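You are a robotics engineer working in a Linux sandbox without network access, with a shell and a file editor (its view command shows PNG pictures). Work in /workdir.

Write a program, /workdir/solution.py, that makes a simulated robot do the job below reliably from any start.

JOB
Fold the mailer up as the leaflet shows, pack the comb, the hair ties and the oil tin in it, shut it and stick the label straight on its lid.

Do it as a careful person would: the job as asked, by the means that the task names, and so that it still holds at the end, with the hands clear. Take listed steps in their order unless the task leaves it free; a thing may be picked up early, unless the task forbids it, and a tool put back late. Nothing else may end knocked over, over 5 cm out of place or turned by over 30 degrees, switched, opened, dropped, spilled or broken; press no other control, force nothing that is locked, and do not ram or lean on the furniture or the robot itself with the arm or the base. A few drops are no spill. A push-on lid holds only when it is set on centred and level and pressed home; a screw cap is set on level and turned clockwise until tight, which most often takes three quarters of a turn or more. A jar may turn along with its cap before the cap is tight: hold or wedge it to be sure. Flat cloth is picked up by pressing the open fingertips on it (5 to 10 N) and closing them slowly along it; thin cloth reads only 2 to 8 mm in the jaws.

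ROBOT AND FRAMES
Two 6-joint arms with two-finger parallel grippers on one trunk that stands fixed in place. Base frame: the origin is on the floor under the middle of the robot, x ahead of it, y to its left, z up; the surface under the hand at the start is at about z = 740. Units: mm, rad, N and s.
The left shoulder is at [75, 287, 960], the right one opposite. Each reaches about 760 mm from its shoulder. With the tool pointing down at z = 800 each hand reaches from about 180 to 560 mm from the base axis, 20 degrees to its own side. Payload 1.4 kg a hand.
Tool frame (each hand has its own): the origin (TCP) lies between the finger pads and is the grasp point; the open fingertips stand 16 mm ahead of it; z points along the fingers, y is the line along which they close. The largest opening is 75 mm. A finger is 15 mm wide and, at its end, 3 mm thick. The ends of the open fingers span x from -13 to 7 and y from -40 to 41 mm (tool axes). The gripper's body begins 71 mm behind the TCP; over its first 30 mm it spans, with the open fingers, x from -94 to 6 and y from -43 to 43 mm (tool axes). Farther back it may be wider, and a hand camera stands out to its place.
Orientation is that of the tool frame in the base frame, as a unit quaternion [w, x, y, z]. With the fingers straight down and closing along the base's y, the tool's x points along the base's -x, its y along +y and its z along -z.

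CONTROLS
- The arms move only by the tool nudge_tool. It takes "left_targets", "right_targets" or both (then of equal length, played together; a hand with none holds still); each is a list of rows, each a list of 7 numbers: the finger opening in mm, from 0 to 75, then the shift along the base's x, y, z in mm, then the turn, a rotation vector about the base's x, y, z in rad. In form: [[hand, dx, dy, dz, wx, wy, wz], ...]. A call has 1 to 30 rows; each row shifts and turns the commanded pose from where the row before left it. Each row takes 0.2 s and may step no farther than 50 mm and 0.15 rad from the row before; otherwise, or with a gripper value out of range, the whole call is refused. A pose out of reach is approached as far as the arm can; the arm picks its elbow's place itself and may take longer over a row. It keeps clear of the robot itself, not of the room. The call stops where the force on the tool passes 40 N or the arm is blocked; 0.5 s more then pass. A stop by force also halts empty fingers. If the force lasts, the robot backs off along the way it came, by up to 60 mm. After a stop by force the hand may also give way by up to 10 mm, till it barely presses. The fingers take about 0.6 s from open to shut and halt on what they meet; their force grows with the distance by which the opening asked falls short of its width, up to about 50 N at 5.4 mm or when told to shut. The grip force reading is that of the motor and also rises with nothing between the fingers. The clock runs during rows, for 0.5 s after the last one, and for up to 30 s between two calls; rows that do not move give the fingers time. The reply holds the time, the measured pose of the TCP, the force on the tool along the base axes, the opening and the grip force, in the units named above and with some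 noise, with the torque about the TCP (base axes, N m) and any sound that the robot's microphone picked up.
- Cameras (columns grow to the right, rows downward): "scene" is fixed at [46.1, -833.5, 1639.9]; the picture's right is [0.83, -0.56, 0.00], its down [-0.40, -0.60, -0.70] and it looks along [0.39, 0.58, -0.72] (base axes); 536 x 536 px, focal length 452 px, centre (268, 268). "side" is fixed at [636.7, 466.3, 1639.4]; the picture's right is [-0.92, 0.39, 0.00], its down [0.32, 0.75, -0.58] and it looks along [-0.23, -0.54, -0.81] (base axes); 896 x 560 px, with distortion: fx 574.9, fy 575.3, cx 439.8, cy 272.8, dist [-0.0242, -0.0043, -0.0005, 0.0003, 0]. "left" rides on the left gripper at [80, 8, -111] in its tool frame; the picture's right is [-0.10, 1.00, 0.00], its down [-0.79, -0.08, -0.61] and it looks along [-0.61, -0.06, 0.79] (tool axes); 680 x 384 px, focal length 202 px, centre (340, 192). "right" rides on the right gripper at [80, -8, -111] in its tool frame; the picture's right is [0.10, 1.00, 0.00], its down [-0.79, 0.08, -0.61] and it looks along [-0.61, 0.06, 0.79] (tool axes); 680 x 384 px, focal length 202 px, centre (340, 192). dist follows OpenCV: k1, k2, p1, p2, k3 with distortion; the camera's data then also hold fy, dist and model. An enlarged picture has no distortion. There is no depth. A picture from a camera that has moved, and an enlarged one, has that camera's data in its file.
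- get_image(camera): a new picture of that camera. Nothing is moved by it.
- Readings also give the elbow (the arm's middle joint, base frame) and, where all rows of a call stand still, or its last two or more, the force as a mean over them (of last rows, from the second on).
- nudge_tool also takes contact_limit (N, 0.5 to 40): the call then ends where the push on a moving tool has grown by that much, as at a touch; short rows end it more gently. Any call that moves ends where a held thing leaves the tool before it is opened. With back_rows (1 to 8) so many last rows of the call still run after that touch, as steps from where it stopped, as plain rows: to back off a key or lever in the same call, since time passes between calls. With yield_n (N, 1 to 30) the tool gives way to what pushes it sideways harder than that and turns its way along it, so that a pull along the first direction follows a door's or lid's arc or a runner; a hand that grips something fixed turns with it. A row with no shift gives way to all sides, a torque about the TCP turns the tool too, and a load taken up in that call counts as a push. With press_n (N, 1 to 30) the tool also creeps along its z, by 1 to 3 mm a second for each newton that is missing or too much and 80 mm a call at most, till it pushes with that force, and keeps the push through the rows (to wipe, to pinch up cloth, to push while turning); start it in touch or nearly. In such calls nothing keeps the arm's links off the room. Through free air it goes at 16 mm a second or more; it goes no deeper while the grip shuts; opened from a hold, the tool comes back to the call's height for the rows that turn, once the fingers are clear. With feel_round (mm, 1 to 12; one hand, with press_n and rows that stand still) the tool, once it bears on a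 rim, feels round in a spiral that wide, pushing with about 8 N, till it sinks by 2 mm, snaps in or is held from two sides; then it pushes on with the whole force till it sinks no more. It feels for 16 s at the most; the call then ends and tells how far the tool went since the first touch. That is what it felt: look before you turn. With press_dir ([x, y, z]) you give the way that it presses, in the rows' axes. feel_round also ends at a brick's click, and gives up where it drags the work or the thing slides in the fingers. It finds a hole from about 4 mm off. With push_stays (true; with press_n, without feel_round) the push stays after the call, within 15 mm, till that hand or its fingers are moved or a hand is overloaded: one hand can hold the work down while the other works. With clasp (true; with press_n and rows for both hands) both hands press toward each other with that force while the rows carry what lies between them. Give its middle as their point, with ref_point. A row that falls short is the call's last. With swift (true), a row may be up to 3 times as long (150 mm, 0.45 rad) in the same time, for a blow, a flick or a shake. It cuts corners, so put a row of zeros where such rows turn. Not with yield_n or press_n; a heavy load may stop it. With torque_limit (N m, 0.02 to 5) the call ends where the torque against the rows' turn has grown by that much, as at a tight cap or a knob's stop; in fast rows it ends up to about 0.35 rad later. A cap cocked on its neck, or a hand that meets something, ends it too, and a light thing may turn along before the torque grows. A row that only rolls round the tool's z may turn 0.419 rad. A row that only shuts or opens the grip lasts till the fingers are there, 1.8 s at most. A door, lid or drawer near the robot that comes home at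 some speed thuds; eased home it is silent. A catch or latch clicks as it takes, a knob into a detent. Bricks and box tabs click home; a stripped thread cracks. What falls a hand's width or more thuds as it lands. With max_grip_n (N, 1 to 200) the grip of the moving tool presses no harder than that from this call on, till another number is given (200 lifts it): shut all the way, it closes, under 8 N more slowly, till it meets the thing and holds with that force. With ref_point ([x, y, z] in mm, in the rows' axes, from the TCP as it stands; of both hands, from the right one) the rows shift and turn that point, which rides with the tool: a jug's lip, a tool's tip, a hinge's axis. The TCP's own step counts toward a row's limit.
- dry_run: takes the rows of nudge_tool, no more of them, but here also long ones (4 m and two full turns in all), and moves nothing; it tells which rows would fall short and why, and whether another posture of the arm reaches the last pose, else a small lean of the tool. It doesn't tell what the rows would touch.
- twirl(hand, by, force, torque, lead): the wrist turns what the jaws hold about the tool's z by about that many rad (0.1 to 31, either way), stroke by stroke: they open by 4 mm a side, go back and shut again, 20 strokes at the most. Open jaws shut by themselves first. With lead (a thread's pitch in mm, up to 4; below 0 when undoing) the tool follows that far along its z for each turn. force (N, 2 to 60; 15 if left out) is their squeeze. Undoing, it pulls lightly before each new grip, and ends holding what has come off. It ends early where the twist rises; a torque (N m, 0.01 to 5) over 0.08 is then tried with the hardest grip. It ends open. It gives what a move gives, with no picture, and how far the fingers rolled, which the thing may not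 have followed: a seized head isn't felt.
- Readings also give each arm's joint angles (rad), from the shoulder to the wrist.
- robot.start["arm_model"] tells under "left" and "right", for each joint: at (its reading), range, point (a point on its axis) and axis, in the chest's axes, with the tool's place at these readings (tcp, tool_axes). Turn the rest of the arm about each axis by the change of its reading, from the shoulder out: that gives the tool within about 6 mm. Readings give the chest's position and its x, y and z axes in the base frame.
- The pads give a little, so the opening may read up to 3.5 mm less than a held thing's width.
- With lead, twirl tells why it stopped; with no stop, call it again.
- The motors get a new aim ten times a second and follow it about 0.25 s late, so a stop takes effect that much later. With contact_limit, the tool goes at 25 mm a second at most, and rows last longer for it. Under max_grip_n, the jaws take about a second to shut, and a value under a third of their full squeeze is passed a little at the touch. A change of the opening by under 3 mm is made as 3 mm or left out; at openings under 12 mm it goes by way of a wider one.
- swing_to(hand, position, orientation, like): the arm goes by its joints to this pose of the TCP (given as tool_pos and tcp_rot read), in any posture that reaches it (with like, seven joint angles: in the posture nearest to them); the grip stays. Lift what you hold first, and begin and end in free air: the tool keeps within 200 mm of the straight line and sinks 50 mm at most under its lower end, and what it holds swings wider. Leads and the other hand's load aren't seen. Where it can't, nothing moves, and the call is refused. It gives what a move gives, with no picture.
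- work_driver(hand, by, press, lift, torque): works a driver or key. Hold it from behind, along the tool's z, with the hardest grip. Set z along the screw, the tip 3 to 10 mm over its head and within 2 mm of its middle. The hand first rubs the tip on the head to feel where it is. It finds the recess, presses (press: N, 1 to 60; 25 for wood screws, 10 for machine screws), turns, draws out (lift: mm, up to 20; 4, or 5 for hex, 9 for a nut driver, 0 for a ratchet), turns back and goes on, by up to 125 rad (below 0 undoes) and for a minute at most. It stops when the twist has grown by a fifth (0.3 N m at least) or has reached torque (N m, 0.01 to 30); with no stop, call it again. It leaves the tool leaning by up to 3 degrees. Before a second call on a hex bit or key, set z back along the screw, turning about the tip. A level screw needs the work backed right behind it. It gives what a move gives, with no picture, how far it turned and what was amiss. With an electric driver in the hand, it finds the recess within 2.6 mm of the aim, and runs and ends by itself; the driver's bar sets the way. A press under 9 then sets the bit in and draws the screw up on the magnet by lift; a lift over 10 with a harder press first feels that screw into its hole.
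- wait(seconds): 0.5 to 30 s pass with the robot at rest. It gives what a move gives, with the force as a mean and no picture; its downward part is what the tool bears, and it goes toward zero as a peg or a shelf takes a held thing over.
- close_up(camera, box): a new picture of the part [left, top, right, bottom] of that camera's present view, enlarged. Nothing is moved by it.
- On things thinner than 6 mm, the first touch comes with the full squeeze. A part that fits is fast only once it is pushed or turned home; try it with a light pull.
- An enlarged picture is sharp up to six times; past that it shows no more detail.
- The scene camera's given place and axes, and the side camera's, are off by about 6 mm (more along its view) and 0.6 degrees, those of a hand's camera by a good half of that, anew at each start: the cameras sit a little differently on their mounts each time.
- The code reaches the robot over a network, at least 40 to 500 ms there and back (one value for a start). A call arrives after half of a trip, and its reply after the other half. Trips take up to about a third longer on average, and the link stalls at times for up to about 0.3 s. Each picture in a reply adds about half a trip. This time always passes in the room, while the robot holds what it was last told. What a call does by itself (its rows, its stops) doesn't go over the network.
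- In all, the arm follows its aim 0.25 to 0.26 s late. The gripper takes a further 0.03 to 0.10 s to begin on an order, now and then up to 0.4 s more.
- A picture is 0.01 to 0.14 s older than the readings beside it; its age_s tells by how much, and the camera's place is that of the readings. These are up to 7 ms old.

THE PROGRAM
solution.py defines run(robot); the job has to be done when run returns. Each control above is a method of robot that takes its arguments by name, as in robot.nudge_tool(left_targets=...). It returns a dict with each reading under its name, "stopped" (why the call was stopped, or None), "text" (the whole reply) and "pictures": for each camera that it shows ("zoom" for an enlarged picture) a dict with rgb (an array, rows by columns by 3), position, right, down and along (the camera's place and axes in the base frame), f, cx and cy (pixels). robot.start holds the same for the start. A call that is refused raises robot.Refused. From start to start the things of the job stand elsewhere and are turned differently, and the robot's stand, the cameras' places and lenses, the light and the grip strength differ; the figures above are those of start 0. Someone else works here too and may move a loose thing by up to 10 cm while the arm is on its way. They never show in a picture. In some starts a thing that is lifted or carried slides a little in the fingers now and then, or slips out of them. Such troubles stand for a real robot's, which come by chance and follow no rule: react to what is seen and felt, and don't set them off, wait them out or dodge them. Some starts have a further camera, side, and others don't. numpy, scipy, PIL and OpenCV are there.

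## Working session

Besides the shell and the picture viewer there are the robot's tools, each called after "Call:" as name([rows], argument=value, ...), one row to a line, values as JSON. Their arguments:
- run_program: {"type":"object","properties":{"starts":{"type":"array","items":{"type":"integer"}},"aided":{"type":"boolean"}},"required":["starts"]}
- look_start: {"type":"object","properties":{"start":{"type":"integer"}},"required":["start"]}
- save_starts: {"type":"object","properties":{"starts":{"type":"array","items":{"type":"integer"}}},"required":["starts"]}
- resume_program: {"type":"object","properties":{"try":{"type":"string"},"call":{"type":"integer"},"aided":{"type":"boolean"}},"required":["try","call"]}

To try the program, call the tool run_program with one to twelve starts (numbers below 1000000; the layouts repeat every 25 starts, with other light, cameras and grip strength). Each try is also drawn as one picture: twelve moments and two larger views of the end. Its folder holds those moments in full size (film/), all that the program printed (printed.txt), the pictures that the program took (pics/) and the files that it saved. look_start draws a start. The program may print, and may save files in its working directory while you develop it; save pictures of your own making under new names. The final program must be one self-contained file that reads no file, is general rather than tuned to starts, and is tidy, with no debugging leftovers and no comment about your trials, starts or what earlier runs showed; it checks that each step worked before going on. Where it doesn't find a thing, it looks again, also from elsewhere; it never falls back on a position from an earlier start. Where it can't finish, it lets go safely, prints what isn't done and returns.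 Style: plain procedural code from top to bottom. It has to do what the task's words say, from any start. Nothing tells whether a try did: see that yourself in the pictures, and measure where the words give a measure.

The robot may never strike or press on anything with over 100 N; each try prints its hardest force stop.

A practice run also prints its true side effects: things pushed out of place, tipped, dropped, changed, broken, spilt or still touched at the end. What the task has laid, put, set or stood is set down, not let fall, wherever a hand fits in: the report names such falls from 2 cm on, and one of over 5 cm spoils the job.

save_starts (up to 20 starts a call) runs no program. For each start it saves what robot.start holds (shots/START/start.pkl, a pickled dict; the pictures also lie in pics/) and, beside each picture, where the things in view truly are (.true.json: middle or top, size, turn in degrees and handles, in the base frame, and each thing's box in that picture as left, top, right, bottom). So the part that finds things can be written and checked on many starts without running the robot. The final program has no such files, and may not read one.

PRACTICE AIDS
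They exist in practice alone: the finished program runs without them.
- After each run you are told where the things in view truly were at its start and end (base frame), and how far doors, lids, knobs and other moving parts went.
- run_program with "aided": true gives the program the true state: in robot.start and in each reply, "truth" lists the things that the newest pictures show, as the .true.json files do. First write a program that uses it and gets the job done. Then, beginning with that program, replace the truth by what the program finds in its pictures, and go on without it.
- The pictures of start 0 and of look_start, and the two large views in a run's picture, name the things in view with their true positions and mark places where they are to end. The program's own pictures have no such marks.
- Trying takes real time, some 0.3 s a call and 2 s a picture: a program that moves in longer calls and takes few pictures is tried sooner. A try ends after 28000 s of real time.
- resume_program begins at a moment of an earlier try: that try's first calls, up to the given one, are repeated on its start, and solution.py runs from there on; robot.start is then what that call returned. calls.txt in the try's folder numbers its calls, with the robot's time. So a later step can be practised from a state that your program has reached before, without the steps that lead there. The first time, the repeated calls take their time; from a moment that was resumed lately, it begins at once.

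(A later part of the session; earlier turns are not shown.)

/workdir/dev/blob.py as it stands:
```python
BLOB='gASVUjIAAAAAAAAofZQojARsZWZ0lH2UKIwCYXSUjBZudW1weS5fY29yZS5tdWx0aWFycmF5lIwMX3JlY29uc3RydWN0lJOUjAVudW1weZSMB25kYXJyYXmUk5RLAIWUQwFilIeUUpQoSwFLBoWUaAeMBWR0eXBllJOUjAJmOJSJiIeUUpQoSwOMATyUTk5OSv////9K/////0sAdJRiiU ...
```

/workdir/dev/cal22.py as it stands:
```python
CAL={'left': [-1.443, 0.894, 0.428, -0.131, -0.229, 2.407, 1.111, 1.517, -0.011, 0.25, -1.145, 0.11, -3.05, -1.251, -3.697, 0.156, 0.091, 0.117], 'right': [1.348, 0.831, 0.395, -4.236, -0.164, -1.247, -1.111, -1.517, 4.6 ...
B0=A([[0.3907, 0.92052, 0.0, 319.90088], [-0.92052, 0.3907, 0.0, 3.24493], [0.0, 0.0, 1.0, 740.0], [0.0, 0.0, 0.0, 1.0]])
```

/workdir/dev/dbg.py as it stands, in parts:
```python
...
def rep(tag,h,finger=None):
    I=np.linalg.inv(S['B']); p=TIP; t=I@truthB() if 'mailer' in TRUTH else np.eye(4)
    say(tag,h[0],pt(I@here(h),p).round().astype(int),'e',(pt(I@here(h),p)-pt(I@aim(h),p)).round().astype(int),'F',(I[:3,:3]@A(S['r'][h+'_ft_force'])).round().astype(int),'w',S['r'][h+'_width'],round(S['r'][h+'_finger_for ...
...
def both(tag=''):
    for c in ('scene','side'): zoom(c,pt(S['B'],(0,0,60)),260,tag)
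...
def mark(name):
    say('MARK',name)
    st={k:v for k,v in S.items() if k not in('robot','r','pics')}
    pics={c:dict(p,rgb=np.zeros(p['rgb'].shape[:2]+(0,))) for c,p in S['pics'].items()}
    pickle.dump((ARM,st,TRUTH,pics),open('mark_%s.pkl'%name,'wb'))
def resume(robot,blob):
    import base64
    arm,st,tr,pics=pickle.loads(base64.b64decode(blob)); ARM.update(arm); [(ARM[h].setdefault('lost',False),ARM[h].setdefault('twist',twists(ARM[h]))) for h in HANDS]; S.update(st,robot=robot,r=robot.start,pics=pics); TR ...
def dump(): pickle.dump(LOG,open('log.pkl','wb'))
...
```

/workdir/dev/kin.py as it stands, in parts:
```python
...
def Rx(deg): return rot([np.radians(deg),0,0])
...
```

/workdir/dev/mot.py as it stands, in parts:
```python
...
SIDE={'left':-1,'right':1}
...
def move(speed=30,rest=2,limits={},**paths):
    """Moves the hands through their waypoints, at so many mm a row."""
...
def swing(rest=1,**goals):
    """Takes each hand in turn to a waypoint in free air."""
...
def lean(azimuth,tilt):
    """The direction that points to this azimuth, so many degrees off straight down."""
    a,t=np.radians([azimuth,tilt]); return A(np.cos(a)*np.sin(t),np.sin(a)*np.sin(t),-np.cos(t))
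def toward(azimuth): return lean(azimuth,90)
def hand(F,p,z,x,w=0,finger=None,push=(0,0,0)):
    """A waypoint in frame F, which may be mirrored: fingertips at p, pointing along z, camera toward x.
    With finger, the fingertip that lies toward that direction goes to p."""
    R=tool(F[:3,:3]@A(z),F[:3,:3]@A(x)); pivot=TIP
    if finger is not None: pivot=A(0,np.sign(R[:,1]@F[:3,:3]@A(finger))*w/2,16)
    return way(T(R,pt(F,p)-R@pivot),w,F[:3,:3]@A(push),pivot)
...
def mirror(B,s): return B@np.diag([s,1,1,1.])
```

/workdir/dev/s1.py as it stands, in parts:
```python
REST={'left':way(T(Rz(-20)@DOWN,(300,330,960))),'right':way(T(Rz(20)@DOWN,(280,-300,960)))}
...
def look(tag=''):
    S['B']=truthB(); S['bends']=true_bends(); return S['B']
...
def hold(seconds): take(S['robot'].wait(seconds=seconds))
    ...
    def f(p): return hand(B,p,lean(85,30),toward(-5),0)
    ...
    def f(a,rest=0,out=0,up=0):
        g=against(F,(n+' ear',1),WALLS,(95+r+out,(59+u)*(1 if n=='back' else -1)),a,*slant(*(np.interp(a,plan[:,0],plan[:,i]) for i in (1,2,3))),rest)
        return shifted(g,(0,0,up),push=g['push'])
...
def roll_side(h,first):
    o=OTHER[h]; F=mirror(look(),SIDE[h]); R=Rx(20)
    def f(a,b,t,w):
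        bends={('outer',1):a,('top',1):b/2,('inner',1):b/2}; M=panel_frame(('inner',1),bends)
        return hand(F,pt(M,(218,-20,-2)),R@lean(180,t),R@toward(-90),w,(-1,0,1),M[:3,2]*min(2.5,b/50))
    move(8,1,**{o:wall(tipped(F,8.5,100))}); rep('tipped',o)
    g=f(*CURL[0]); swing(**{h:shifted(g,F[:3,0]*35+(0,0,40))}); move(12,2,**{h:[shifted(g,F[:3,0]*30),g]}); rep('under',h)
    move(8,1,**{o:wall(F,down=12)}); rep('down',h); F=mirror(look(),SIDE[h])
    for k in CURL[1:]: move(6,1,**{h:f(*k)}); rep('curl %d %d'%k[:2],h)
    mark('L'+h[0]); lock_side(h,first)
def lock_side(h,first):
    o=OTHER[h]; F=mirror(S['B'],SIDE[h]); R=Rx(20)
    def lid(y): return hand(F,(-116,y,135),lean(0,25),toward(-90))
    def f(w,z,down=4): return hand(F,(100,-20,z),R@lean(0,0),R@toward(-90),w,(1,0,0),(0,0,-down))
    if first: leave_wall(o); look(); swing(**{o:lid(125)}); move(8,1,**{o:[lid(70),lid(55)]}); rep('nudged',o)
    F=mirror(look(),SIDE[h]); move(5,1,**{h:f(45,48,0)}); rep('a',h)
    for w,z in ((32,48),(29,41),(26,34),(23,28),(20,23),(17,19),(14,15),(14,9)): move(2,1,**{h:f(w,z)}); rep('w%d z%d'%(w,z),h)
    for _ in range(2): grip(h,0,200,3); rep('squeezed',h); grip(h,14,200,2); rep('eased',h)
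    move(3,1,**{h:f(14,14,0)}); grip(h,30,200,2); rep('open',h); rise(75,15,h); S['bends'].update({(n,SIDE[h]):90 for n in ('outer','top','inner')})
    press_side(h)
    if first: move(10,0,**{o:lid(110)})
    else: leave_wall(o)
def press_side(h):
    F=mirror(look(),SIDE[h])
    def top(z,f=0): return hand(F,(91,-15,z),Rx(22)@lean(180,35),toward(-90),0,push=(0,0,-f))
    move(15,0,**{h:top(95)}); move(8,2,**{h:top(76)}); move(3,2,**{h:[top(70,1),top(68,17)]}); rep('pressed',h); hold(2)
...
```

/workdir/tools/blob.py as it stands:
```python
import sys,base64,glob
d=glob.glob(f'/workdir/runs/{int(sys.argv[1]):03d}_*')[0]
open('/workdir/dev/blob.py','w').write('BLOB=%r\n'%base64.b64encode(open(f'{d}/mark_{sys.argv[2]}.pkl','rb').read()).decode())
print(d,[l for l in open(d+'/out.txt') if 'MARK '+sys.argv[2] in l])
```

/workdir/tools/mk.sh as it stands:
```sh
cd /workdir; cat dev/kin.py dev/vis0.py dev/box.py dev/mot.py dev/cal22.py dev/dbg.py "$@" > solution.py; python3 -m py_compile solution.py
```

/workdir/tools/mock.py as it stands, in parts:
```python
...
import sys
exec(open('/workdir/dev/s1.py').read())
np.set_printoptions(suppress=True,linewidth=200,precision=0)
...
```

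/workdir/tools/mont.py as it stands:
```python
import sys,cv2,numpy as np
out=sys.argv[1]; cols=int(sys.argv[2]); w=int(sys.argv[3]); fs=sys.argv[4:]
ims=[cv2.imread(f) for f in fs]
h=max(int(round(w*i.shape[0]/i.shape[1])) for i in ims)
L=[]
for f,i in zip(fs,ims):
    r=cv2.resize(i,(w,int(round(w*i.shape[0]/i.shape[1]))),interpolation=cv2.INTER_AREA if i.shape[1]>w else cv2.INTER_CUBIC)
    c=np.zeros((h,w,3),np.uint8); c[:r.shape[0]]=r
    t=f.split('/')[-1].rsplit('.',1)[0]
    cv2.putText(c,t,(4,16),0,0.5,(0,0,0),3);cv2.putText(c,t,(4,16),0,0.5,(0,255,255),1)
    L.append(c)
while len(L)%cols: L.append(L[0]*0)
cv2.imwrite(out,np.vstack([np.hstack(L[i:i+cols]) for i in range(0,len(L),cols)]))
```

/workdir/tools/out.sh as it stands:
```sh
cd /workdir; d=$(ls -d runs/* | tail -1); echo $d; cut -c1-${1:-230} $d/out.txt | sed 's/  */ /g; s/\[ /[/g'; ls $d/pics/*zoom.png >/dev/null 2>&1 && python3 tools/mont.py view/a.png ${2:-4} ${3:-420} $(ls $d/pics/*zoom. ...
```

Call:
resume_program(try="056_start22", call=206, aided=true)

```text
start 22: the program ran to its end; ended at 711 s after 73 calls; force stops 2, the hardest at 40 N; side effects: none; picture: runs/057_start22/film.png
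truly, at the start (base frame, mm): mailer middle [313.0, -4.0, 741.0], turned -68.0 degrees; comb middle [619.0, 320.0, 748.0], turned 14.0 degrees; mailer inside top [317.0, -2.0, 743.0], turned -68.0 degrees; hair ties middle [435.0, 397.0, 748.0], turned 43.0 degrees; oil tin middle [360.0, 240.0, 749.0], turned -49.0 degrees; label middle [412.0, -304.0, 815.0], turned -96.0 degrees; mailer front wall middle [228.0, -37.0, 741.0], turned to 0.0 degrees (shut 90.0, open 0.0); mailer left inner wall middle [239.0, 184.0, 741.0], turned to 0.0 degrees (shut 90.0, open 0.0); mailer left back ear middle [352.0, 142.0, 741.0], turned to 0.0 degrees (shut 90.0, open 0.0); mailer left wall top middle [252.0, 152.0, 741.0], turned to 0.0 degrees (shut 90.0, open 0.0); mailer right front ear middle [274.0, -149.0, 741.0], turned to -0.0 degrees (shut 90.0, open 0.0); mailer left outer wall middle [265.0, 118.0, 741.0], turned to -0.0 degrees (shut 90.0, open 0.0); mailer left front ear middle [185.0, 76.0, 741.0], turned to -0.0 degrees (shut 90.0, open 0.0); mailer right outer wall middle [362.0, -125.0, 741.0], turned to -0.0 degrees (shut 90.0, open 0.0); mailer left lid wing middle [442.0, 167.0, 741.0], turned to 0.0 degrees (shut 90.0, open 0.0); mailer back wall middle [399.0, 30.0, 741.0], turned to -0.0 degrees (shut 90.0, open 0.0)
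truly, at the end (base frame, mm): mailer middle [369.0, -80.0, 741.0], turned -92.0 degrees; comb middle [494.0, 479.0, 748.0], turned 19.0 degrees; mailer inside top [373.0, -80.0, 743.0], turned -92.0 degrees; hair ties middle [332.0, 512.0, 748.0], turned 29.0 degrees; oil tin middle [222.0, 462.0, 749.0], turned -8.0 degrees; label middle [412.0, -304.0, 815.0], turned -96.0 degrees; mailer right lid wing middle [430.0, -192.0, 864.0], turned to 0.8 degrees (shut 90.0, open 0.0); mailer right wall top middle [366.0, -175.0, 806.0], turned to 91.7 degrees (shut 90.0, open 0.0); mailer right front ear middle [332.0, -174.0, 774.0], turned to 89.5 degrees (shut 90.0, open 0.0); mailer right outer wall middle [366.0, -178.0, 774.0], turned to 89.6 degrees (shut 90.0, open 0.0); mailer right inner wall middle [366.0, -171.0, 774.0], turned to 87.6 degrees (shut 90.0, open 0.0); mailer right back ear middle [400.0, -176.0, 774.0], turned to 89.5 degrees (shut 90.0, open 0.0); label feeder middle [454.0, -308.0, 777.0], turned -96.0 degrees; mailer tuck flap middle [437.0, -81.0, 950.0], turned to 0.0 degrees (shut 90.0, open 0.0); mailer lid middle [433.0, -81.0, 864.0], turned to -0.8 degrees (shut 90.0, open 0.0); mailer front wall middle [308.0, -78.0, 774.0], turned to 87.5 degrees (shut 90.0, open 0.0)
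truly, parts that move: mailer front wall turns from 90 (shut) to 0 (open) degrees: 0 at the start, 0 to 89.6 on the way, 87.5 at the end; mailer left inner wall turns from 90 (shut) to 0 (open) degrees: 0 at the start, 0 to 25.9 on the way, 9 at the end; mailer left back ear turns from 90 (shut) to 0 (open) degrees: 0 at the start, -11.3 to 148.4 on the way, 87.6 at the end; mailer left wall top turns from 90 (shut) to 0 (open) degrees: 0 at the start, 0 to 154.4 on the way, 109.9 at the end; mailer right front ear turns from 90 (shut) to 0 (open) degrees: -0 at the start, -0 to 90 on the way, 89.5 at the end; mailer left outer wall turns from 90 (shut) to 0 (open) degrees: -0 at the start, -0 to 60.8 on the way, 5.3 at the end; mailer left front ear turns from 90 (shut) to 0 (open) degrees: -0 at the start, -9.8 to 151.4 on the way, 89.9 at the end; mailer right outer wall turns from 90 (shut) to 0 (open) degrees: -0 at the start, -0 to 90.4 on the way, 89.6 at the end
```

```bash
cd /workdir; tools/out.sh 260 4 500
```

```text
runs/057_start22
209/549 wall r [58 -63 39] e [0 -2 -3] F [-1 1 3] w 2.5 57 o [1 1 1] B [1 1 0] bw=90 fw=88 llw=9 rbe=90 rfe=90 riw=86 row=90 rwt=93
211/556 dragged r [60 -66 39] e [2 -5 -3] F [1 -1 16] w 2.5 57 o [1 0 0] B [2 -4 -1] bw=90 fw=88 lfe=-10 rbe=90 rfe=90 riw=86 row=90 rwt=93
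213/563 at l [-136 83 21] e [-3 3 -1] F [-2 2 -2] w 0.0 44 o [2 -6 -3] B [0 0 0] fw=88 lbe=-11 rbe=90 rfe=90 riw=86 row=90 rwt=93
214/565 back 25 l [-138 43 25] e [-3 -3 -4] F [-1 2 -2] w 0.0 44 o [2 -6 -3] B [0 0 0] fw=90 lbe=28 rbe=90 rfe=90 riw=86 row=90 rwt=93
215/567 back 45 l [-131 28 25] e [-3 -5 -6] F [-1 1 -3] w 0.0 44 o [2 -6 -3] B [0 0 0] fw=90 lbe=47 lfe=-10 rfe=90 riw=86 row=90 rwt=93
216/569 back 65 l [-119 18 26] e [-2 -7 -5] F [-2 0 -2] w 0.0 44 o [2 -6 -3] B [0 0 0] fw=90 lbe=66 lfe=-10 rfe=90 riw=86 row=90 rwt=93
217/571 back 90 l [-97 20 33] e [2 2 2] F [-3 -1 2] w 0.0 44 o [2 -6 -3] B [0 0 0] fw=90 lbe=95 lfe=-10 llw=9 rfe=90 riw=86 row=90 rwt=93
218/573 back 120 l [-73 25 30] e [4 2 5] F [-3 0 3] w 0.0 43 o [2 -6 -3] B [0 0 0] bw=90 fw=90 lbe=131 lfe=-10 rfe=90 riw=86 row=90 rwt=93
219/574 back 141 l [-66 34 26] e [-1 3 3] F [-2 -1 2] w 0.0 43 o [2 -6 -3] B [0 0 0] bw=90 fw=89 lbe=148 llw=9 rfe=90 riw=86 row=90 rwt=93
220/582 held l [-65 36 26] e [0 5 4] F [0 -1 2] w 0.0 44 o [2 -5 -3] B [0 0 0] bw=90 fw=89 lbe=148 llw=9 rbe=90 rfe=90 riw=86 row=90 rwt=93
221/584 down l [-94 21 17] e [3 3 3] F [2 1 -2] w 0.0 44 o [2 -5 -3] B [0 0 0] fw=89 lbe=101 lfe=-10 rfe=90 riw=86 row=90 rwt=93
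222/586 off l [-134 24 38] e [3 3 2] F [1 1 -2] w 0.0 44 o [2 -6 -3] B [0 0 0] fw=89 lbe=88 lfe=-10 rfe=90 riw=86 row=90 rwt=93
223/593 MARK I
225/597 dragged r [62 -64 39] e [4 -3 -3] F [2 0 14] w 2.5 57 o [0 1 2] B [4 -2 -1] bw=90 fw=89 lfe=-10 rbe=90 rfe=90 riw=86 row=90 rwt=93
227/606 at l [-127 -82 36] e [0 1 1] F [-2 -1 0] w 0.0 43 o [4 -4 -3] B [0 0 0] fw=89 lfe=-10 low=0.4 rbe=90 rfe=90 riw=86 row=90 rwt=93
228/608 front 25 l [-133 -52 35] e [0 -5 -1] F [-1 -4 2] w 0.0 43 o [4 -4 -3] B [0 0 0] fw=89 lbe=88 lfe=20 low=0.4 rfe=90 riw=86 row=90 rwt=93
229/610 front 45 l [-128 -38 34] e [-2 -3 -2] F [-2 -3 0] w 0.0 44 o [4 -4 -3] B [0 0 0] fw=89 lbe=88 lfe=42 low=0.4 rfe=90 riw=86 row=90 rwt=93
230/611 front 65 l [-116 -23 38] e [0 3 1] F [-1 -2 1] w 0.0 44 o [4 -4 -3] B [0 0 0] fw=89 lbe=88 lfe=69 low=0.4 rfe=90 riw=86 row=90 rwt=93
231/613 front 90 l [-97 -17 39] e [2 3 2] F [-2 -3 0] w 0.0 44 o [4 -4 -3] B [0 0 0] fw=89 lbe=88 lfe=93 low=0.4 rbe=90 rfe=90 riw=86 row=90 rwt=93
232/615 front 120 l [-78 -23 37] e [1 0 1] F [-3 -3 1] w 0.0 44 o [4 -4 -3] B [0 0 0] fw=89 lbe=88 lfe=120 low=0.4 rbe=90 rfe=90 riw=86 row=90 rwt=93
233/616 front 141 l [-63 -36 38] e [3 -4 2] F [-3 -1 1] w 0.0 44 o [4 -4 -3] B [0 0 0] fw=89 lbe=88 lfe=147 low=0.4 rbe=90 rfe=90 riw=86 row=90 rwt=93
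234/624 held l [-63 -38 38] e [4 -6 1] F [-2 0 0] w 0.0 44 o [4 -4 -3] B [0 0 0] fw=89 lbe=88 lfe=148 low=0.4 rbe=90 rfe=90 riw=86 row=90 rwt=93
235/626 down l [-97 -21 37] e [0 0 0] F [1 2 -1] w 0.0 44 o [4 -4 -3] B [0 0 0] fw=89 lbe=88 lfe=96 low=0.4 rbe=90 rfe=90 riw=86 row=90 rwt=93
236/628 off l [-136 -21 48] e [0 3 1] F [1 2 -1] w 0.0 43 o [4 -4 -3] B [0 0 0] fw=89 lbe=88 lfe=88 low=0.4 rfe=90 riw=86 row=90 rwt=93
236/628 MARK J
237/630 tipped r [68 -63 46] e [3 -2 -2] F [-1 3 -1] w 2.5 57 o [0 0 0] B [6 -2 -1] fw=89 lbe=88 lfe=88 low=0.4 rfe=90 riw=86 row=90 rwt=93
239/637 under l [-218 -15 21] e [2 3 3] F [-1 0 0] w 12.1 0 o [3 -3 -2] B [5 -2 -1] bw=90 fw=89 low=0.4 rbe=90 rfe=90 riw=86 row=90 rwt=93
240/639 down l [-220 -15 20] e [1 4 2] F [-1 0 0] w 11.9 0 o [5 -4 -3] B [5 -4 -1] bw=90 fw=89 liw=5 low=11 lwt=6 rbe=90 rfe=90 riw=86 row=90 rwt=93
241/641 curl 20 25 l [-207 -14 56] e [-1 4 1] F [-1 -1 -1] w 11.9 0 o [5 -4 -3] B [0 0 0] fw=89 lfe=88 liw=9 low=24 lwt=10 rbe=90 rfe=90 riw=86 row=90 rwt=93
242/643 curl 35 45 l [-171 -15 90] e [0 4 3] F [-2 1 -2] w 11.9 0 o [5 -4 -3] B [0 0 0] fw=89 liw=8 llw=9 low=48 lwt=8 rbe=90 rfe=90 riw=86 row=90 rwt=93
243/646 curl 50 60 l [-153 -16 96] e [-14 2 -3] F [-7 -2 2] w 25.0 0 o [6 -5 -3] B [0 1 0] fw=89 liw=8 llw=10 low=61 lwt=9 rbe=90 rfe=90 riw=86 row=90 rwt=93
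244/649 curl 65 70 l [-172 -16 104] e [-49 3 3] F [-14 1 7] w 58.9 0 o [9 -4 -3] B [5 1 -1] fw=89 liw=15 llw=26 low=57 lwt=15 rbe=90 rfe=90 riw=87 row=90 rwt=92
245/651 curl 78 85 l [-160 -19 89] e [-58 1 1] F [-12 0 5] w 74.0 0 o [10 -4 -3] B [6 1 -1] fw=89 lfe=88 liw=25 low=41 lwt=55 rbe=90 rfe=90 riw=87 row=90 rwt=92
246/653 curl 86 105 l [-133 -21 71] e [-45 -1 6] F [-10 -3 9] w 74.0 0 o [10 -4 -3] B [6 1 -1] fw=89 lfe=107 liw=21 llw=27 low=42 lwt=98 rfe=90 riw=87 row=90 rwt=92
247/654 curl 88 122 l [-128 -21 69] e [-44 -1 20] F [-7 -1 18] w 65.2 0 o [10 -4 -3] B [6 1 -1] fw=89 lbe=104 lfe=107 liw=19 low=41 lwt=100 rfe=90 riw=87 row=90 rwt=92
247/654 MARK Ll
248/655 TEXT ['left hand out of reach, approached as far as the arm can: row 3 (row 3: the arm would meet the other arm; short by 7.0 mm and 0.017 rad)']
249/656 a l [-126 -24 67] e [-49 -4 19] F [-10 -3 14] w 44.5 0 o [10 -4 -3] B [0 0 0] fw=89 lbe=104 lfe=106 liw=18 low=39 lwt=102 rfe=90 riw=87 row=90 rwt=92
250/658 w32 z48 l [-120 -23 65] e [-36 -3 17] F [-3 0 13] w 31.0 0 o [10 -4 -3] B [0 0 0] fw=89 lbe=103 lfe=105 liw=18 low=39 lwt=102 rfe=90 riw=87 row=90 rwt=92
251/660 w29 z41 l [-120 -23 63] e [-35 -3 22] F [-5 -3 22] w 29.3 0 o [10 -4 -3] B [0 0 0] fw=89 lbe=102 lfe=104 liw=15 low=38 lwt=105 rfe=90 riw=87 row=90 rwt=92
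252/662 w26 z34 l [-120 -24 62] e [-33 -4 28] F [-5 -3 27] w 25.6 0 o [10 -3 -2] B [0 0 0] fw=89 lbe=101 lfe=102 liw=14 low=37 lwt=107 rfe=90 riw=87 row=90 rwt=92
253/664 w23 z28 l [-118 -24 61] e [-30 -4 33] F [-7 -4 28] w 21.6 0 o [10 -4 -2] B [0 0 0] fw=89 lbe=98 lfe=99 liw=13 low=36 lwt=108 rfe=90 riw=87 row=90 rwt=92
254/665 w20 z23 l [-119 -24 59] e [-29 -4 36] F [-6 -4 32] w 21.6 0 o [10 -4 -2] B [0 0 0] fw=89 lbe=96 lfe=96 liw=11 low=35 lwt=109 rfe=90 riw=87 row=90 rwt=92
255/666 STOPPED stopped in row 4 (left hand): the force on the tool passed its limit at 40 N (the readings are from after the stop); the commanded pose is now the measured one
256/668 STOPPED stopped in row 4 (left hand): the force on the tool passed its limit at 40 N (the readings are from after the stop); the commanded pose is now the measured one
257/670 w17 z19 l [-109 -26 14] e [-17 -6 -5] F [-2 1 0] w 16.4 0 o [9 -4 -2] B [0 0 0] fw=89 lbe=116 lfe=148 liw=25 low=7 lwt=154 rfe=90 riw=87 row=90 rwt=92
258/672 w14 z15 l [-103 -25 12] e [-10 -5 -3] F [0 2 4] w 13.3 0 o [9 -4 -2] B [0 0 0] fw=89 lbe=117 lfe=148 liw=25 low=7 lwt=154 rfe=90 riw=87 row=90 rwt=92
259/673 w14 z9 l [-102 -24 9] e [-9 -4 0] F [0 0 5] w 13.5 0 o [9 -5 -3] B [0 0 0] fw=89 lbe=117 lfe=151 liw=24 low=6 lwt=154 rfe=90 riw=87 row=90 rwt=92
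260/675 squeezed l [-102 -24 9] e [-9 -4 0] F [-1 1 5] w 0.0 39 o [10 -5 -3] B [0 0 0] fw=88 lbe=114 lfe=139 liw=24 low=3 lwt=154 rfe=90 riw=87 row=90 rwt=92
261/676 eased l [-103 -23 9] e [-10 -3 0] F [-1 1 6] w 13.9 0 o [9 -4 -2] B [0 0 0] fw=88 lbe=114 lfe=151 liw=24 low=4 lwt=154 rfe=90 riw=87 row=90 rwt=92
262/678 squeezed l [-101 -24 8] e [-8 -4 -1] F [0 1 5] w 0.0 43 o [9 -4 -2] B [0 0 0] fw=88 lbe=114 lfe=140 liw=24 low=3 lwt=154 rfe=90 riw=87 row=90 rwt=92
263/680 eased l [-102 -24 8] e [-9 -4 -1] F [-1 0 5] w 13.9 0 o [9 -4 -2] B [0 0 0] fw=88 lbe=114 lfe=151 liw=24 low=3 lwt=154 rfe=90 riw=87 row=90 rwt=92
265/682 open l [-98 -20 19] e [-5 0 5] F [-1 0 -1] w 29.9 0 o [9 -4 -2] B [0 1 0] fw=89 lbe=116 lfe=147 liw=24 low=6 lwt=154 rfe=90 riw=87 row=90 rwt=92
269/690 pressed l [-150 -77 4] e [-59 -62 -64] F [-1 -1 2] w 0.0 43 o [9 -4 -3] B [-1 0 0] fw=89 lfe=90 liw=11 low=5 lwt=110 rbe=90 rfe=90 riw=88 row=90 rwt=92
271/696 off l [-93 -25 113] e [-2 -10 3] F [1 0 -2] w 0.0 43 o [7 3 -2] B [1 11 -2] fw=87 lbe=88 lfe=90 liw=9 llw=20 rbe=90 rfe=90 riw=88 row=90 rwt=92
279/710 MARK K
```

```bash
cd /workdir; for r in 041 048 050 051; do grep -h -E "curl|under r|down r" runs/${r}_*/out.txt | cut -c1-200 | sed 's/  */ /g; s/\[ /[/g' | tail -10; echo; done; ls runs/057_start22/film | head -20
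```

```text
129/371 curl 20 25 r tip [207.8 -13.9 56.1] err [-0.3 -0.1 -1. ] F [1.1 -0.1 -2.2] w 11.9 0.1 r [0.2 0. 0.1] B [-8. -4. 1.] fw=91 lbe~4 lfe=-10 liw=1 llw~14 lwt=1 lid~8 rfe=94 riw=9 rlw~1 row=22 r
130/373 curl 35 45 r tip [171. -15.3 90.4] err [-1.2 -1.2 -0.8] F [1.1 -0.1 -2.8] w 11.9 0.0 r [-0. 0.6 0.3] B [-8. -4. 1.] fw=91 lbe~4 lfe=-10 liw=1 llw~14 lwt=1 lid~8 rfe=94 riw=8 rlw~1 row=4
131/376 curl 50 60 r tip [135.1 -14.1 102.9] err [-3. -0.5 0. ] F [3.3 -2.2 0.1] w 25.7 0.1 r [0.2 0.7 0.2] B [-8. -4. 1.] fw=91 lbe~4 lfe=-10 liw=1 llw~14 lwt=1 lid~8 rfe=94 riw=6 rlw~1 row=70 r
132/379 curl 65 70 r tip [116.1 -15.2 103.5] err [-4.2 -0.9 -0.2] F [3.5 -1. 0.4] w 60.1 0.1 r [0.1 0.6 0.5] B [-8. -4. 1.] fw=91 lbe~4 lfe=-10 liw=1 llw~14 lwt=1 lid~8 rfe=94 riw=6 rlw~1 row=90 r
135/381 curl 78 85 r tip [100.8 -16.3 89.2] err [3.4 -1.2 -0.3] F [3.5 -1.2 1.8] w 74.5 0.0 r [-0.2 -0.8 0.2] B [-8. -4. 1.] fw=91 lbe~4 lfe=-10 liw=1 llw~14 lwt=1 lid~8 rfe=94 riw=14 rlw~1 row=
136/383 curl 86 105 r tip [90. -17.2 63.6] err [6.3 -2.1 -0.8] F [4.2 -3.2 2.2] w 74.5 0.1 r [-0.2 -1.2 0.2] B [-8. -4. 1.] fw=91 lbe~4 lfe=-10 liw=1 llw~14 lwt=1 lid~8 rfe=94 riw=9 rlw~1 row=
137/385 curl 88 122 r tip [85.3 -16.3 49.3] err [4.2 -1.2 2.2] F [-0.4 0.1 4.5] w 65.9 0.0 r [0. -1.1 -0. ] B [-8. -4. 1.] fw=91 lbe~4 lfe=-10 liw~1 llw~14 lwt=1 lid~8 rfe=94 riw=22 rlw~1 row
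140/387 curl 89 140 r tip [77.9 -13.9 33.6] err [-1. 1.1 1.4] F [-1.4 -0.4 3.4] w 45.0 0.5 r [0.5 -0.1 0.1] B [-7. -4. 1.] fw=91 lbe~4 lfe=-10 liw~1 llw~14 lwt=1 lid~8 rfe=94 riw=39 rlw~1 row
141/388 curl 90 160 r tip [82.4 -12. 23.2] err [-1.1 3. 3. ] F [-2.3 0. 2.8] w 26.3 0.7 r [0.9 -0.2 0.1] B [-7. -4. 1.] fw=91 lbe~4 lfe=-10 liw~1 llw~14 lwt=1 lid~8 rfe=93 riw=60 rlw~1 row
142/390 curl 90 180 r tip [87.9 -11.9 24.6] err [-6. 3.2 9.9] F [-3.3 1. 2.2] w 13.9 12.9 r [0.7 1.3 0.3] B [-7. -4. 1.] fw=91 lbe~4 lfe=-10 liw~1 llw~14 lwt=1 lid~8 rfe=90 riw=101 rlw~1 row=

146/407 curl 20 25 r [208 -13 56] e [0 1 -1] F [0 -1 -2] w 11.9 0 o [-5 -4 -1] B [-7 -2 0] bw=74 fw=90 lfe=-10 low=0.8 rbe=88 rfe=87 riw=8 row=22 rwt=9
147/410 curl 35 45 r [171 -12 92] e [-1 2 1] F [1 1 -2] w 11.9 0 o [-4 -4 -1] B [-7 -2 0] fw=90 lfe=-10 low=0.8 rbe=88 rfe=87 riw=8 row=46 rwt=9
148/413 curl 50 60 r [137 -12 104] e [-2 1 1] F [4 -2 0] w 25.7 0 o [-4 -4 -1] B [-7 -2 0] fw=90 lfe=-10 low=0.8 rbe=88 rfe=88 riw=6 row=70 rwt=7
149/415 curl 65 70 r [118 -13 103] e [-2 2 0] F [3 -3 1] w 60.3 0 o [-4 -4 -1] B [-7 -2 0] fw=90 lfe=-10 low=0.8 rbe=90 rfe=90 riw=6 row=90 rwt=6
150/417 curl 78 85 r [101 -14 90] e [4 1 1] F [4 -2 2] w 74.7 0 o [-4 -4 -1] B [-7 -2 0] fw=90 lfe=-10 low=0.8 rbe=94 rfe=90 riw=13 row=90 rwt=44
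151/419 curl 86 105 r [94 -15 70] e [11 0 5] F [6 -2 6] w 74.5 0 o [-4 -4 -1] B [-7 -2 0] fw=90 lfe=-10 low=0.8 rbe=99 rfe=90 riw=34 row=90 rwt=61
152/421 curl 88 122 r [85 -12 50] e [4 3 3] F [0 -1 4] w 65.3 0 o [-4 -4 -1] B [-7 -2 0] bw=75 fw=90 lfe=-10 low=0.8 rbe=94 rfe=90 riw=77 row=90 rwt=47
153/422 curl 89 140 r [75 -10 38] e [-4 5 6] F [-1 0 3] w 45.0 1 o [-4 -4 -1] B [-7 -2 0] bw=75 fw=90 lfe=-10 low=0.7 rbe=89 rfe=89 riw=91 row=88 rwt=44
154/424 curl 90 160 r [81 -9 36] e [-2 6 15] F [-2 -1 13] w 29.0 32 o [-4 -4 -1] B [-7 -2 0] bw=75 fw=90 lfe=-10 low=0.7 rbe=89 rfe=90 riw=111 row=90 rwt=37
155/425 curl 90 180 r [84 -8 37] e [-9 7 22] F [-4 0 7] w 22.0 48 o [-4 -4 -1] B [-7 -2 0] bw=76 fw=90 lfe=-10 low=0.7 rbe=90 rfe=90 riw=116 row=90 rwt=38

156/427 curl 20 25 r [212 -14 55] e [4 0 -2] F [3 -1 -1] w 11.9 0 o [-4 -1 -1] B [0 1 0] bw=77 fw=88 lfe=-10 low=0.8 rbe=87 rfe=88 riw=12 row=20 rwt=13
157/430 curl 35 45 r [173 -14 90] e [1 0 -1] F [1 1 -2] w 11.9 0 o [-5 -2 -1] B [0 1 0] fw=88 lfe=-10 low=0.8 rbe=87 rfe=88 riw=7 row=49 rwt=8
158/432 curl 50 60 r [136 -13 104] e [-2 0 1] F [3 -2 0] w 25.7 0 o [-5 -2 -1] B [0 1 0] fw=88 lfe=-10 low=0.8 rbe=87 rfe=88 riw=6 row=74 rwt=6
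159/435 curl 65 70 r [118 -14 105] e [-2 0 1] F [4 -2 1] w 60.3 0 o [-4 -1 -1] B [0 1 0] fw=88 lfe=-10 low=0.8 rbe=90 rfe=90 riw=9 row=90 rwt=11
160/437 curl 78 85 r [103 -16 88] e [6 -1 -2] F [5 -2 1] w 74.7 0 o [-4 -1 -1] B [0 1 0] fw=88 lfe=-10 low=0.8 rbe=94 rfe=90 riw=13 row=90 rwt=51
161/439 curl 86 105 r [94 -17 66] e [11 -2 2] F [5 -2 4] w 74.5 0 o [-4 -1 -1] B [0 1 0] fw=88 lfe=-10 low=0.8 rbe=98 rfe=90 riw=34 row=90 rwt=68
162/440 curl 88 122 r [88 -14 47] e [7 1 0] F [0 0 4] w 66.4 0 o [-4 -1 -1] B [0 1 0] bw=78 fw=88 lfe=-10 low=0.7 rbe=95 rfe=90 riw=62 row=90 rwt=62
163/442 curl 89 140 r [80 -13 32] e [1 2 0] F [0 0 4] w 45.4 1 o [-4 -1 -1] B [1 1 0] bw=79 fw=88 lfe=-10 low=0.7 rbe=89 rfe=89 riw=79 row=88 rwt=60
165/446 curl 90 160 r [90 -14 26] e [6 1 6] F [1 2 8] w 25.2 3 o [-4 -2 -1] B [1 1 0] bw=80 fw=88 lfe=-10 low=0.7 rbe=89 rfe=90 riw=107 row=89 rwt=53
168/449 curl 90 180 r [96 -13 25] e [2 2 10] F [0 1 9] w 11.0 6 o [-4 -2 -1] B [1 1 0] bw=81 fw=88 lfe=-10 low=0.7 rbe=90 rfe=90 riw=122 row=90 rwt=55

156/426 curl 20 25 r [209 -19 52] e [4 0 -3] F [3 -1 -3] w 11.9 0 o [-5 -1 -2] B [0 0 0] bw=77 fw=88 lfe=-10 low=0.8 rbe=87 rfe=88 riw=10 row=22 rwt=11
157/429 curl 35 45 r [171 -17 88] e [0 1 0] F [1 1 -2] w 11.9 0 o [-4 -1 -1] B [0 0 0] fw=89 lfe=-10 low=0.8 rbe=87 rfe=88 riw=7 row=49 rwt=8
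158/432 curl 50 60 r [138 -17 99] e [-2 1 0] F [3 -3 0] w 25.7 0 o [-5 -1 -1] B [0 0 0] fw=89 lfe=-10 low=0.8 rbe=87 rfe=88 riw=5 row=73 rwt=6
159/434 curl 65 70 r [120 -19 102] e [-3 1 1] F [3 -3 1] w 60.3 0 o [-4 -1 -1] B [0 0 0] fw=89 lfe=-10 low=0.8 rbe=90 rfe=90 riw=8 row=90 rwt=10
160/436 curl 78 85 r [107 -20 87] e [6 0 -1] F [5 -2 2] w 74.5 0 o [-4 -1 -1] B [0 0 0] fw=89 lfe=-10 low=0.7 rbe=94 rfe=90 riw=13 row=90 rwt=51
161/438 curl 86 105 r [99 -21 66] e [11 -1 1] F [5 -3 4] w 74.5 0 o [-5 -1 -1] B [0 0 0] fw=89 lfe=-10 low=0.7 rbe=98 rfe=90 riw=37 row=90 rwt=67
162/440 curl 88 122 r [93 -19 46] e [9 1 -3] F [-1 1 5] w 65.5 0 o [-5 -1 -1] B [0 0 0] bw=78 fw=89 lfe=-10 low=0.7 rbe=93 rfe=90 riw=70 row=90 rwt=60
171/459 curl 89 140 r [94 -23 27] e [13 -3 -8] F [0 0 2] w 46.6 1 o [0 4 -1] B [9 -6 5] bw=90 fw=87 lbe=-10 llw=10 rbe=89 rfe=89 riw=78 row=87 rwt=67
172/461 curl 90 160 r [99 -22 20] e [15 -2 -4] F [-1 0 4] w 28.4 1 o [0 3 -1] B [6 -6 4] bw=90 fw=87 lbe=-10 llw=10 rbe=90 rfe=89 riw=89 row=89 rwt=74
174/464 curl 90 180 r [104 -23 16] e [12 -3 -2] F [1 0 -1] w 13.1 1 o [0 2 0] B [7 -5 3] bw=91 fw=87 lbe=-10 llw=10 rbe=90 rfe=90 riw=108 row=90 rwt=69

00_497s.png
01_527s.png
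02_527s.png
03_556s.png
04_586s.png
05_586s.png
06_624s.png
07_624s.png
08_658s.png
09_693s.png
10_693s.png
11_711s.png
```

View /workdir/runs/057_start22/film.png

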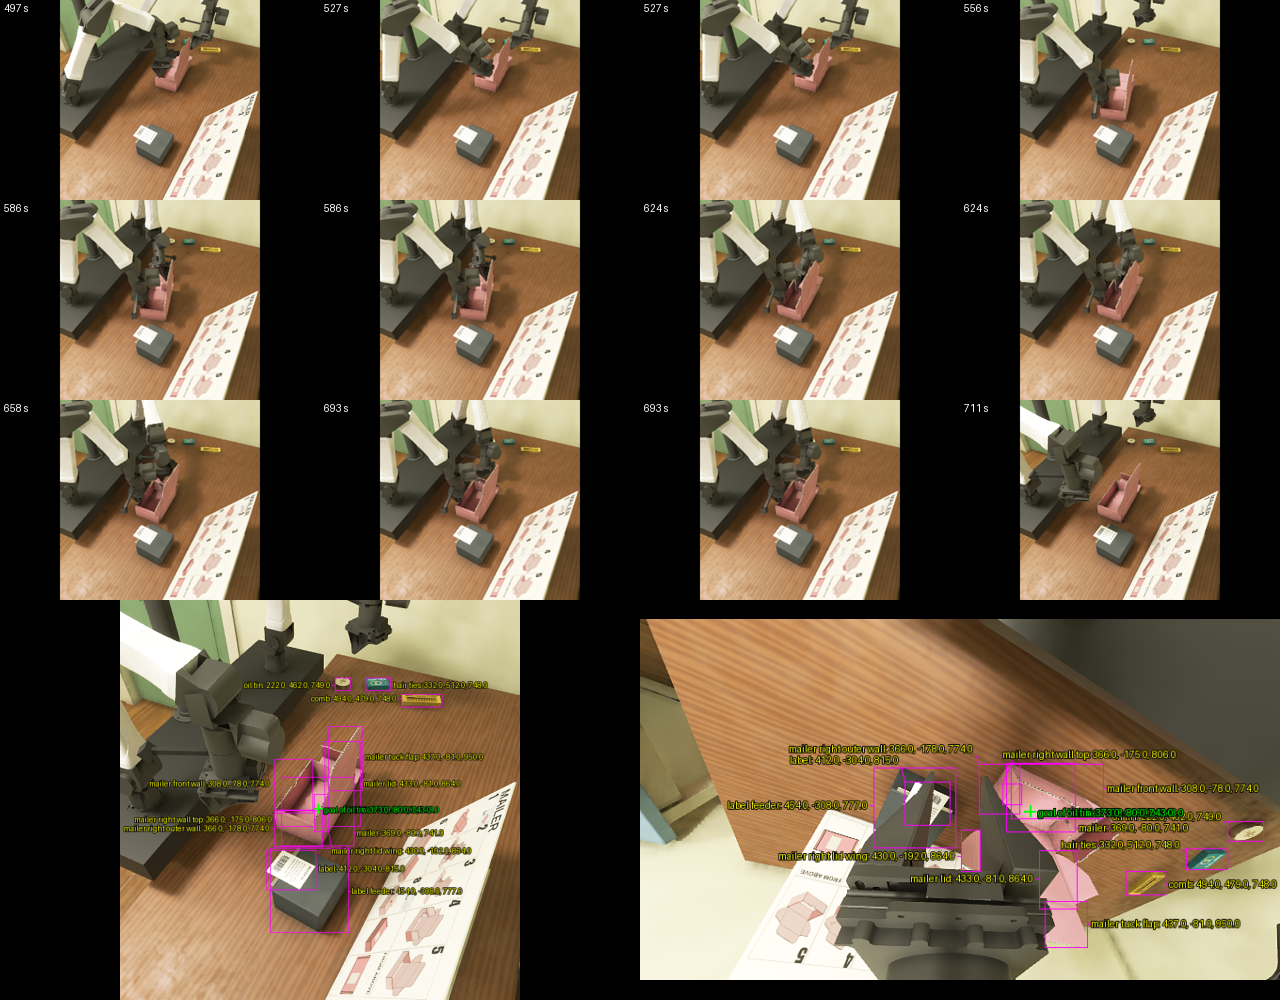

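```bash
cd /workdir; python3 - <<'E'
s=open('dev/s1.py').read()
s=s.replace("F=mirror(look(),SIDE[h]); R=Rx(20)\n    def f(a,b,t,w)","F=mirror(look(),SIDE[h]); R=Rx(27)\n    def f(a,b,t,w)").replace("(218,-20,-2)","(218,-26,-2)")
s=s.replace("F=mirror(S['B'],SIDE[h]); R=Rx(20)","F=mirror(S['B'],SIDE[h]); R=Rx(24)")
s=s.replace("(91,-15,z),Rx(22)","(91,-20,z),Rx(27)")
open('dev/s1.py','w').write(s)
E
cat > dev/e13.py <<'E'
def steps():
    roll_side('left',False); swing(**REST); both(); mark('K')
def run(robot):
    resume(robot,BLOB); steps(); dump()
E
python3 tools/blob.py 57 J; tools/mk.sh dev/blob.py dev/s1.py dev/e13.py
```

```text
/workdir/runs/057_start22 ['236/628 MARK J\n']
```

Call:
resume_program(try="057_start22", call=236, aided=true)

```text
start 22: the program ran to its end; ended at 707 s after 41 calls; force stops 0; side effects: none; picture: runs/058_start22/film.png
truly, at the start (base frame, mm): mailer middle [313.0, -4.0, 741.0], turned -68.0 degrees; comb middle [619.0, 320.0, 748.0], turned 14.0 degrees; mailer inside top [317.0, -2.0, 743.0], turned -68.0 degrees; hair ties middle [435.0, 397.0, 748.0], turned 43.0 degrees; oil tin middle [360.0, 240.0, 749.0], turned -49.0 degrees; label middle [412.0, -304.0, 815.0], turned -96.0 degrees; mailer front wall middle [228.0, -37.0, 741.0], turned to 0.0 degrees (shut 90.0, open 0.0); mailer left inner wall middle [239.0, 184.0, 741.0], turned to 0.0 degrees (shut 90.0, open 0.0); mailer left back ear middle [352.0, 142.0, 741.0], turned to 0.0 degrees (shut 90.0, open 0.0); mailer left wall top middle [252.0, 152.0, 741.0], turned to 0.0 degrees (shut 90.0, open 0.0); mailer right front ear middle [274.0, -149.0, 741.0], turned to -0.0 degrees (shut 90.0, open 0.0); mailer left outer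 wall middle [265.0, 118.0, 741.0], turned to -0.0 degrees (shut 90.0, open 0.0); mailer left front ear middle [185.0, 76.0, 741.0], turned to -0.0 degrees (shut 90.0, open 0.0); mailer right outer wall middle [362.0, -125.0, 741.0], turned to -0.0 degrees (shut 90.0, open 0.0); mailer left lid wing middle [442.0, 167.0, 741.0], turned to 0.0 degrees (shut 90.0, open 0.0); mailer back wall middle [399.0, 30.0, 741.0], turned to -0.0 degrees (shut 90.0, open 0.0)
truly, at the end (base frame, mm): mailer middle [363.0, -88.0, 741.0], turned -92.0 degrees; comb middle [494.0, 479.0, 748.0], turned 19.0 degrees; mailer inside top [367.0, -88.0, 743.0], turned -92.0 degrees; hair ties middle [332.0, 512.0, 748.0], turned 29.0 degrees; oil tin middle [222.0, 462.0, 749.0], turned -8.0 degrees; label middle [412.0, -304.0, 815.0], turned -96.0 degrees; mailer right lid wing middle [420.0, -201.0, 864.0], turned to 0.8 degrees (shut 90.0, open 0.0); mailer right wall top middle [360.0, -183.0, 806.0], turned to 92.0 degrees (shut 90.0, open 0.0); mailer right outer wall middle [360.0, -187.0, 774.0], turned to 89.6 degrees (shut 90.0, open 0.0); mailer right inner wall middle [360.0, -179.0, 774.0], turned to 87.3 degrees (shut 90.0, open 0.0); mailer right back ear middle [393.0, -184.0, 773.0], turned to 89.5 degrees (shut 90.0, open 0.0); label feeder middle [454.0, -308.0, 777.0], turned -96.0 degrees; mailer tuck flap middle [426.0, -90.0, 950.0], turned to 0.0 degrees (shut 90.0, open 0.0); mailer lid middle [424.0, -90.0, 864.0], turned to -1.4 degrees (shut 90.0, open 0.0); mailer front wall middle [304.0, -86.0, 774.0], turned to 89.1 degrees (shut 90.0, open 0.0); mailer back wall middle [422.0, -90.0, 774.0], turned to 90.0 degrees (shut 90.0, open 0.0)
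truly, parts that move: mailer front wall turns from 90 (shut) to 0 (open) degrees: 0 at the start, 0 to 89.6 on the way, 89.1 at the end; mailer left inner wall turns from 90 (shut) to 0 (open) degrees: 0 at the start, 0 to 28 on the way, 23.8 at the end; mailer left back ear turns from 90 (shut) to 0 (open) degrees: 0 at the start, -11.3 to 148.4 on the way, 115.1 at the end; mailer left wall top turns from 90 (shut) to 0 (open) degrees: 0 at the start, 0 to 154.5 on the way, 154 at the end; mailer right front ear turns from 90 (shut) to 0 (open) degrees: -0 at the start, -0 to -0 on the way, -0 at the end; mailer left outer wall turns from 90 (shut) to 0 (open) degrees: -0 at the start, -0 to 60.8 on the way, 4.8 at the end; mailer left front ear turns from 90 (shut) to 0 (open) degrees: -0 at the start, -9.8 to 150.1 on the way, 114.6 at the end; mailer right outer wall turns from 90 (shut) to 0 (open) degrees: -0 at the start, -0 to 89.6 on the way, 89.6 at the end
```

```bash
cd /workdir; tools/out.sh 260 4 500 | sed 's/ rbe=90//; s/ rfe=90//; s/ riw=8.//; s/ row=90//; s/ rwt=9.//'
```

```text
runs/058_start22
237/630 tipped r [68 -63 46] e [3 -2 -2] F [0 1 -1] w 2.5 56 o [0 0 0] B [6 -2 -1] bw=90 fw=89 lbe=88 lfe=88 low=0.4
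239/637 under l [-219 -23 19] e [1 1 1] F [0 0 1] w 12.1 0 o [3 -3 -2] B [5 -2 -1] bw=90 fw=89 lfe=88
240/638 down l [-220 -22 18] e [0 2 0] F [-1 1 1] w 11.9 0 o [4 -3 -2] B [5 -3 -1] bw=90 fw=89 lfe=88 liw=5 low=10 lwt=6
241/640 curl 20 25 l [-207 -22 55] e [-2 2 0] F [-1 0 -3] w 11.9 0 o [5 -4 -2] B [0 0 0] bw=90 fw=89 lbe=88 lfe=88 liw=9 low=24 lwt=10
242/643 curl 35 45 l [-171 -20 90] e [0 5 3] F [-1 1 -2] w 11.9 0 o [5 -4 -3] B [0 0 0] fw=89 lbe=88 lfe=88 liw=8 llw=9 low=48 lwt=8
243/646 curl 50 60 l [-154 -21 96] e [-15 2 -3] F [-7 -1 2] w 25.0 0 o [5 -4 -3] B [0 0 0] fw=89 lbe=88 lfe=88 liw=8 llw=10 low=61 lwt=9
244/648 curl 65 70 l [-173 -21 104] e [-50 4 3] F [-14 -1 7] w 58.9 0 o [9 -3 -2] B [5 1 -1] fw=89 lbe=88 lfe=88 liw=18 llw=26 low=55 lwt=16
245/650 curl 78 85 l [-162 -27 86] e [-61 -1 -2] F [-13 0 4] w 74.2 0 o [10 -3 -2] B [6 1 -1] fw=89 lbe=88 lfe=87 liw=27 llw=49 low=38 lwt=56
246/652 curl 86 105 l [-138 -27 71] e [-50 -1 5] F [-10 -3 11] w 74.2 0 o [10 -3 -2] B [6 1 -1] fw=89 lbe=104 lfe=106 liw=22 llw=23 low=40 lwt=98
247/654 curl 88 122 l [-134 -28 68] e [-49 -2 19] F [-9 -3 21] w 65.2 0 o [10 -3 -2] B [6 1 -1] fw=89 lbe=103 lfe=105 liw=18 llw=23 low=40 lwt=102
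247/654 MARK Ll
248/655 a l [-130 -29 66] e [-52 -9 18] F [-10 -5 15] w 44.1 0 o [10 -3 -2] B [0 0 0] fw=89 lbe=100 lfe=100 liw=16 llw=23 low=38 lwt=103
249/658 w32 z48 l [-125 -29 64] e [-41 -9 16] F [-5 -1 13] w 30.6 0 o [10 -4 -2] B [0 0 0] fw=89 lbe=99 lfe=99 liw=17 llw=23 low=38 lwt=103
250/659 w29 z41 l [-125 -29 62] e [-39 -9 21] F [-6 -4 23] w 30.4 0 o [10 -4 -3] B [0 0 0] fw=89 lbe=98 lfe=99 liw=15 llw=23 low=38 lwt=105
251/661 w26 z34 l [-123 -29 61] e [-36 -9 27] F [-6 -5 28] w 25.4 0 o [10 -4 -3] B [0 0 0] fw=89 lbe=95 lfe=95 liw=12 llw=23 low=36 lwt=108
252/663 w23 z28 l [-130 -30 17] e [-41 -10 -11] F [-5 0 6] w 21.8 0 o [10 -4 -3] B [0 0 0] fw=89 lbe=103 lfe=108 liw=24 llw=23 low=1.1 lwt=145
253/664 w20 z23 l [-130 -30 16] e [-40 -10 -7] F [-4 1 11] w 21.6 0 o [10 -4 -3] B [0 0 0] fw=89 lbe=103 lfe=108 liw=24 llw=23 low=1.1 lwt=146
254/666 w17 z19 l [-126 -29 15] e [-35 -9 -4] F [-4 0 12] w 16.0 0 o [10 -4 -3] B [0 0 0] fw=89 lbe=104 lfe=108 liw=23 llw=23 lwt=148
255/667 w14 z15 l [-123 -29 13] e [-30 -9 -2] F [-3 0 13] w 12.2 0 o [10 -4 -3] B [0 0 0] fw=89 lbe=107 lfe=110 liw=23 llw=23 lwt=150
256/670 w14 z9 l [-125 -29 11] e [-32 -9 2] F [-6 1 13] w 14.6 0 o [10 -4 -3] B [0 0 0] fw=89 lbe=108 lfe=118 liw=23 llw=23 lwt=151
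257/671 squeezed l [-115 -28 9] e [-22 -8 0] F [-5 0 11] w 0.0 44 o [10 -4 -3] B [0 0 0] fw=89 lbe=112 lfe=115 liw=23 llw=23 lwt=154
258/673 eased l [-123 -27 8] e [-30 -7 -1] F [-5 1 10] w 13.3 0 o [10 -4 -3] B [0 0 0] fw=89 lbe=112 lfe=137 liw=25 llw=23 lwt=154
259/674 squeezed l [-115 -26 7] e [-22 -6 -2] F [-4 1 9] w 0.0 39 o [10 -3 -2] B [0 0 0] fw=89 lbe=112 lfe=122 liw=26 llw=23 lwt=154
260/676 eased l [-122 -26 7] e [-29 -6 -2] F [-6 0 11] w 13.3 0 o [10 -3 -2] B [0 0 0] fw=89 lbe=111 lfe=136 liw=28 llw=23 lwt=152
262/679 open l [-108 -18 15] e [-15 2 1] F [-1 1 -1] w 29.9 0 o [10 -3 -2] B [0 0 0] fw=89 lbe=115 lfe=150 liw=25 llw=17 low=5 lwt=154
266/686 TEXT ["left hand out of reach, approached as far as the arm can: row 7 (row 7: the arm would meet the robot's body; short by 19.0 mm and 0.07 rad)"]
267/687 pressed l [-138 -65 11] e [-47 -45 -57] F [0 -1 -2] w 0.0 44 o [10 -4 -2] B [0 0 0] bw=90 fw=89 lbe=115 lfe=115 liw=24 low=5 lwt=154
269/693 off l [-80 -4 121] e [11 16 11] F [1 0 -2] w 0.0 44 o [10 -4 -2] B [0 0 0] fw=89 lbe=115 lfe=115 liw=24 llw=17 low=5
277/707 MARK K
```

```bash
cd /workdir; cat >> dev/s1.py <<'E'
def clear_wing(h):
    F=mirror(look(),SIDE[h])
    def f(y,x=135): return hand(F,(x,y,138),lean(125,55),toward(-60),0)
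    swing(**{h:f(20,150)}); move(8,2,**{h:[f(45),f(76)]}); S['all']=1; rep('wing back',h); hold(5); rep('held',h)
    move(8,1,**{h:[f(45),f(30,160)]}); rep('off',h); hold(3); rep('later',h); S['all']=0
E
cat > dev/e13.py <<'E'
def steps():
    clear_wing('left'); roll_side('left',False); swing(**REST); both(); mark('K')
def run(robot):
    resume(robot,BLOB); steps(); dump()
E
sed -i "s/^    mark('L'+h\[0\]); lock_side(h,first)/    need(('left' if h=='left' else 'right')+' outer wall',80,95); mark('L'+h[0]); lock_side(h,first)/" dev/s1.py
tools/mk.sh dev/blob.py dev/s1.py dev/e13.py
```

```text
(no output)
```

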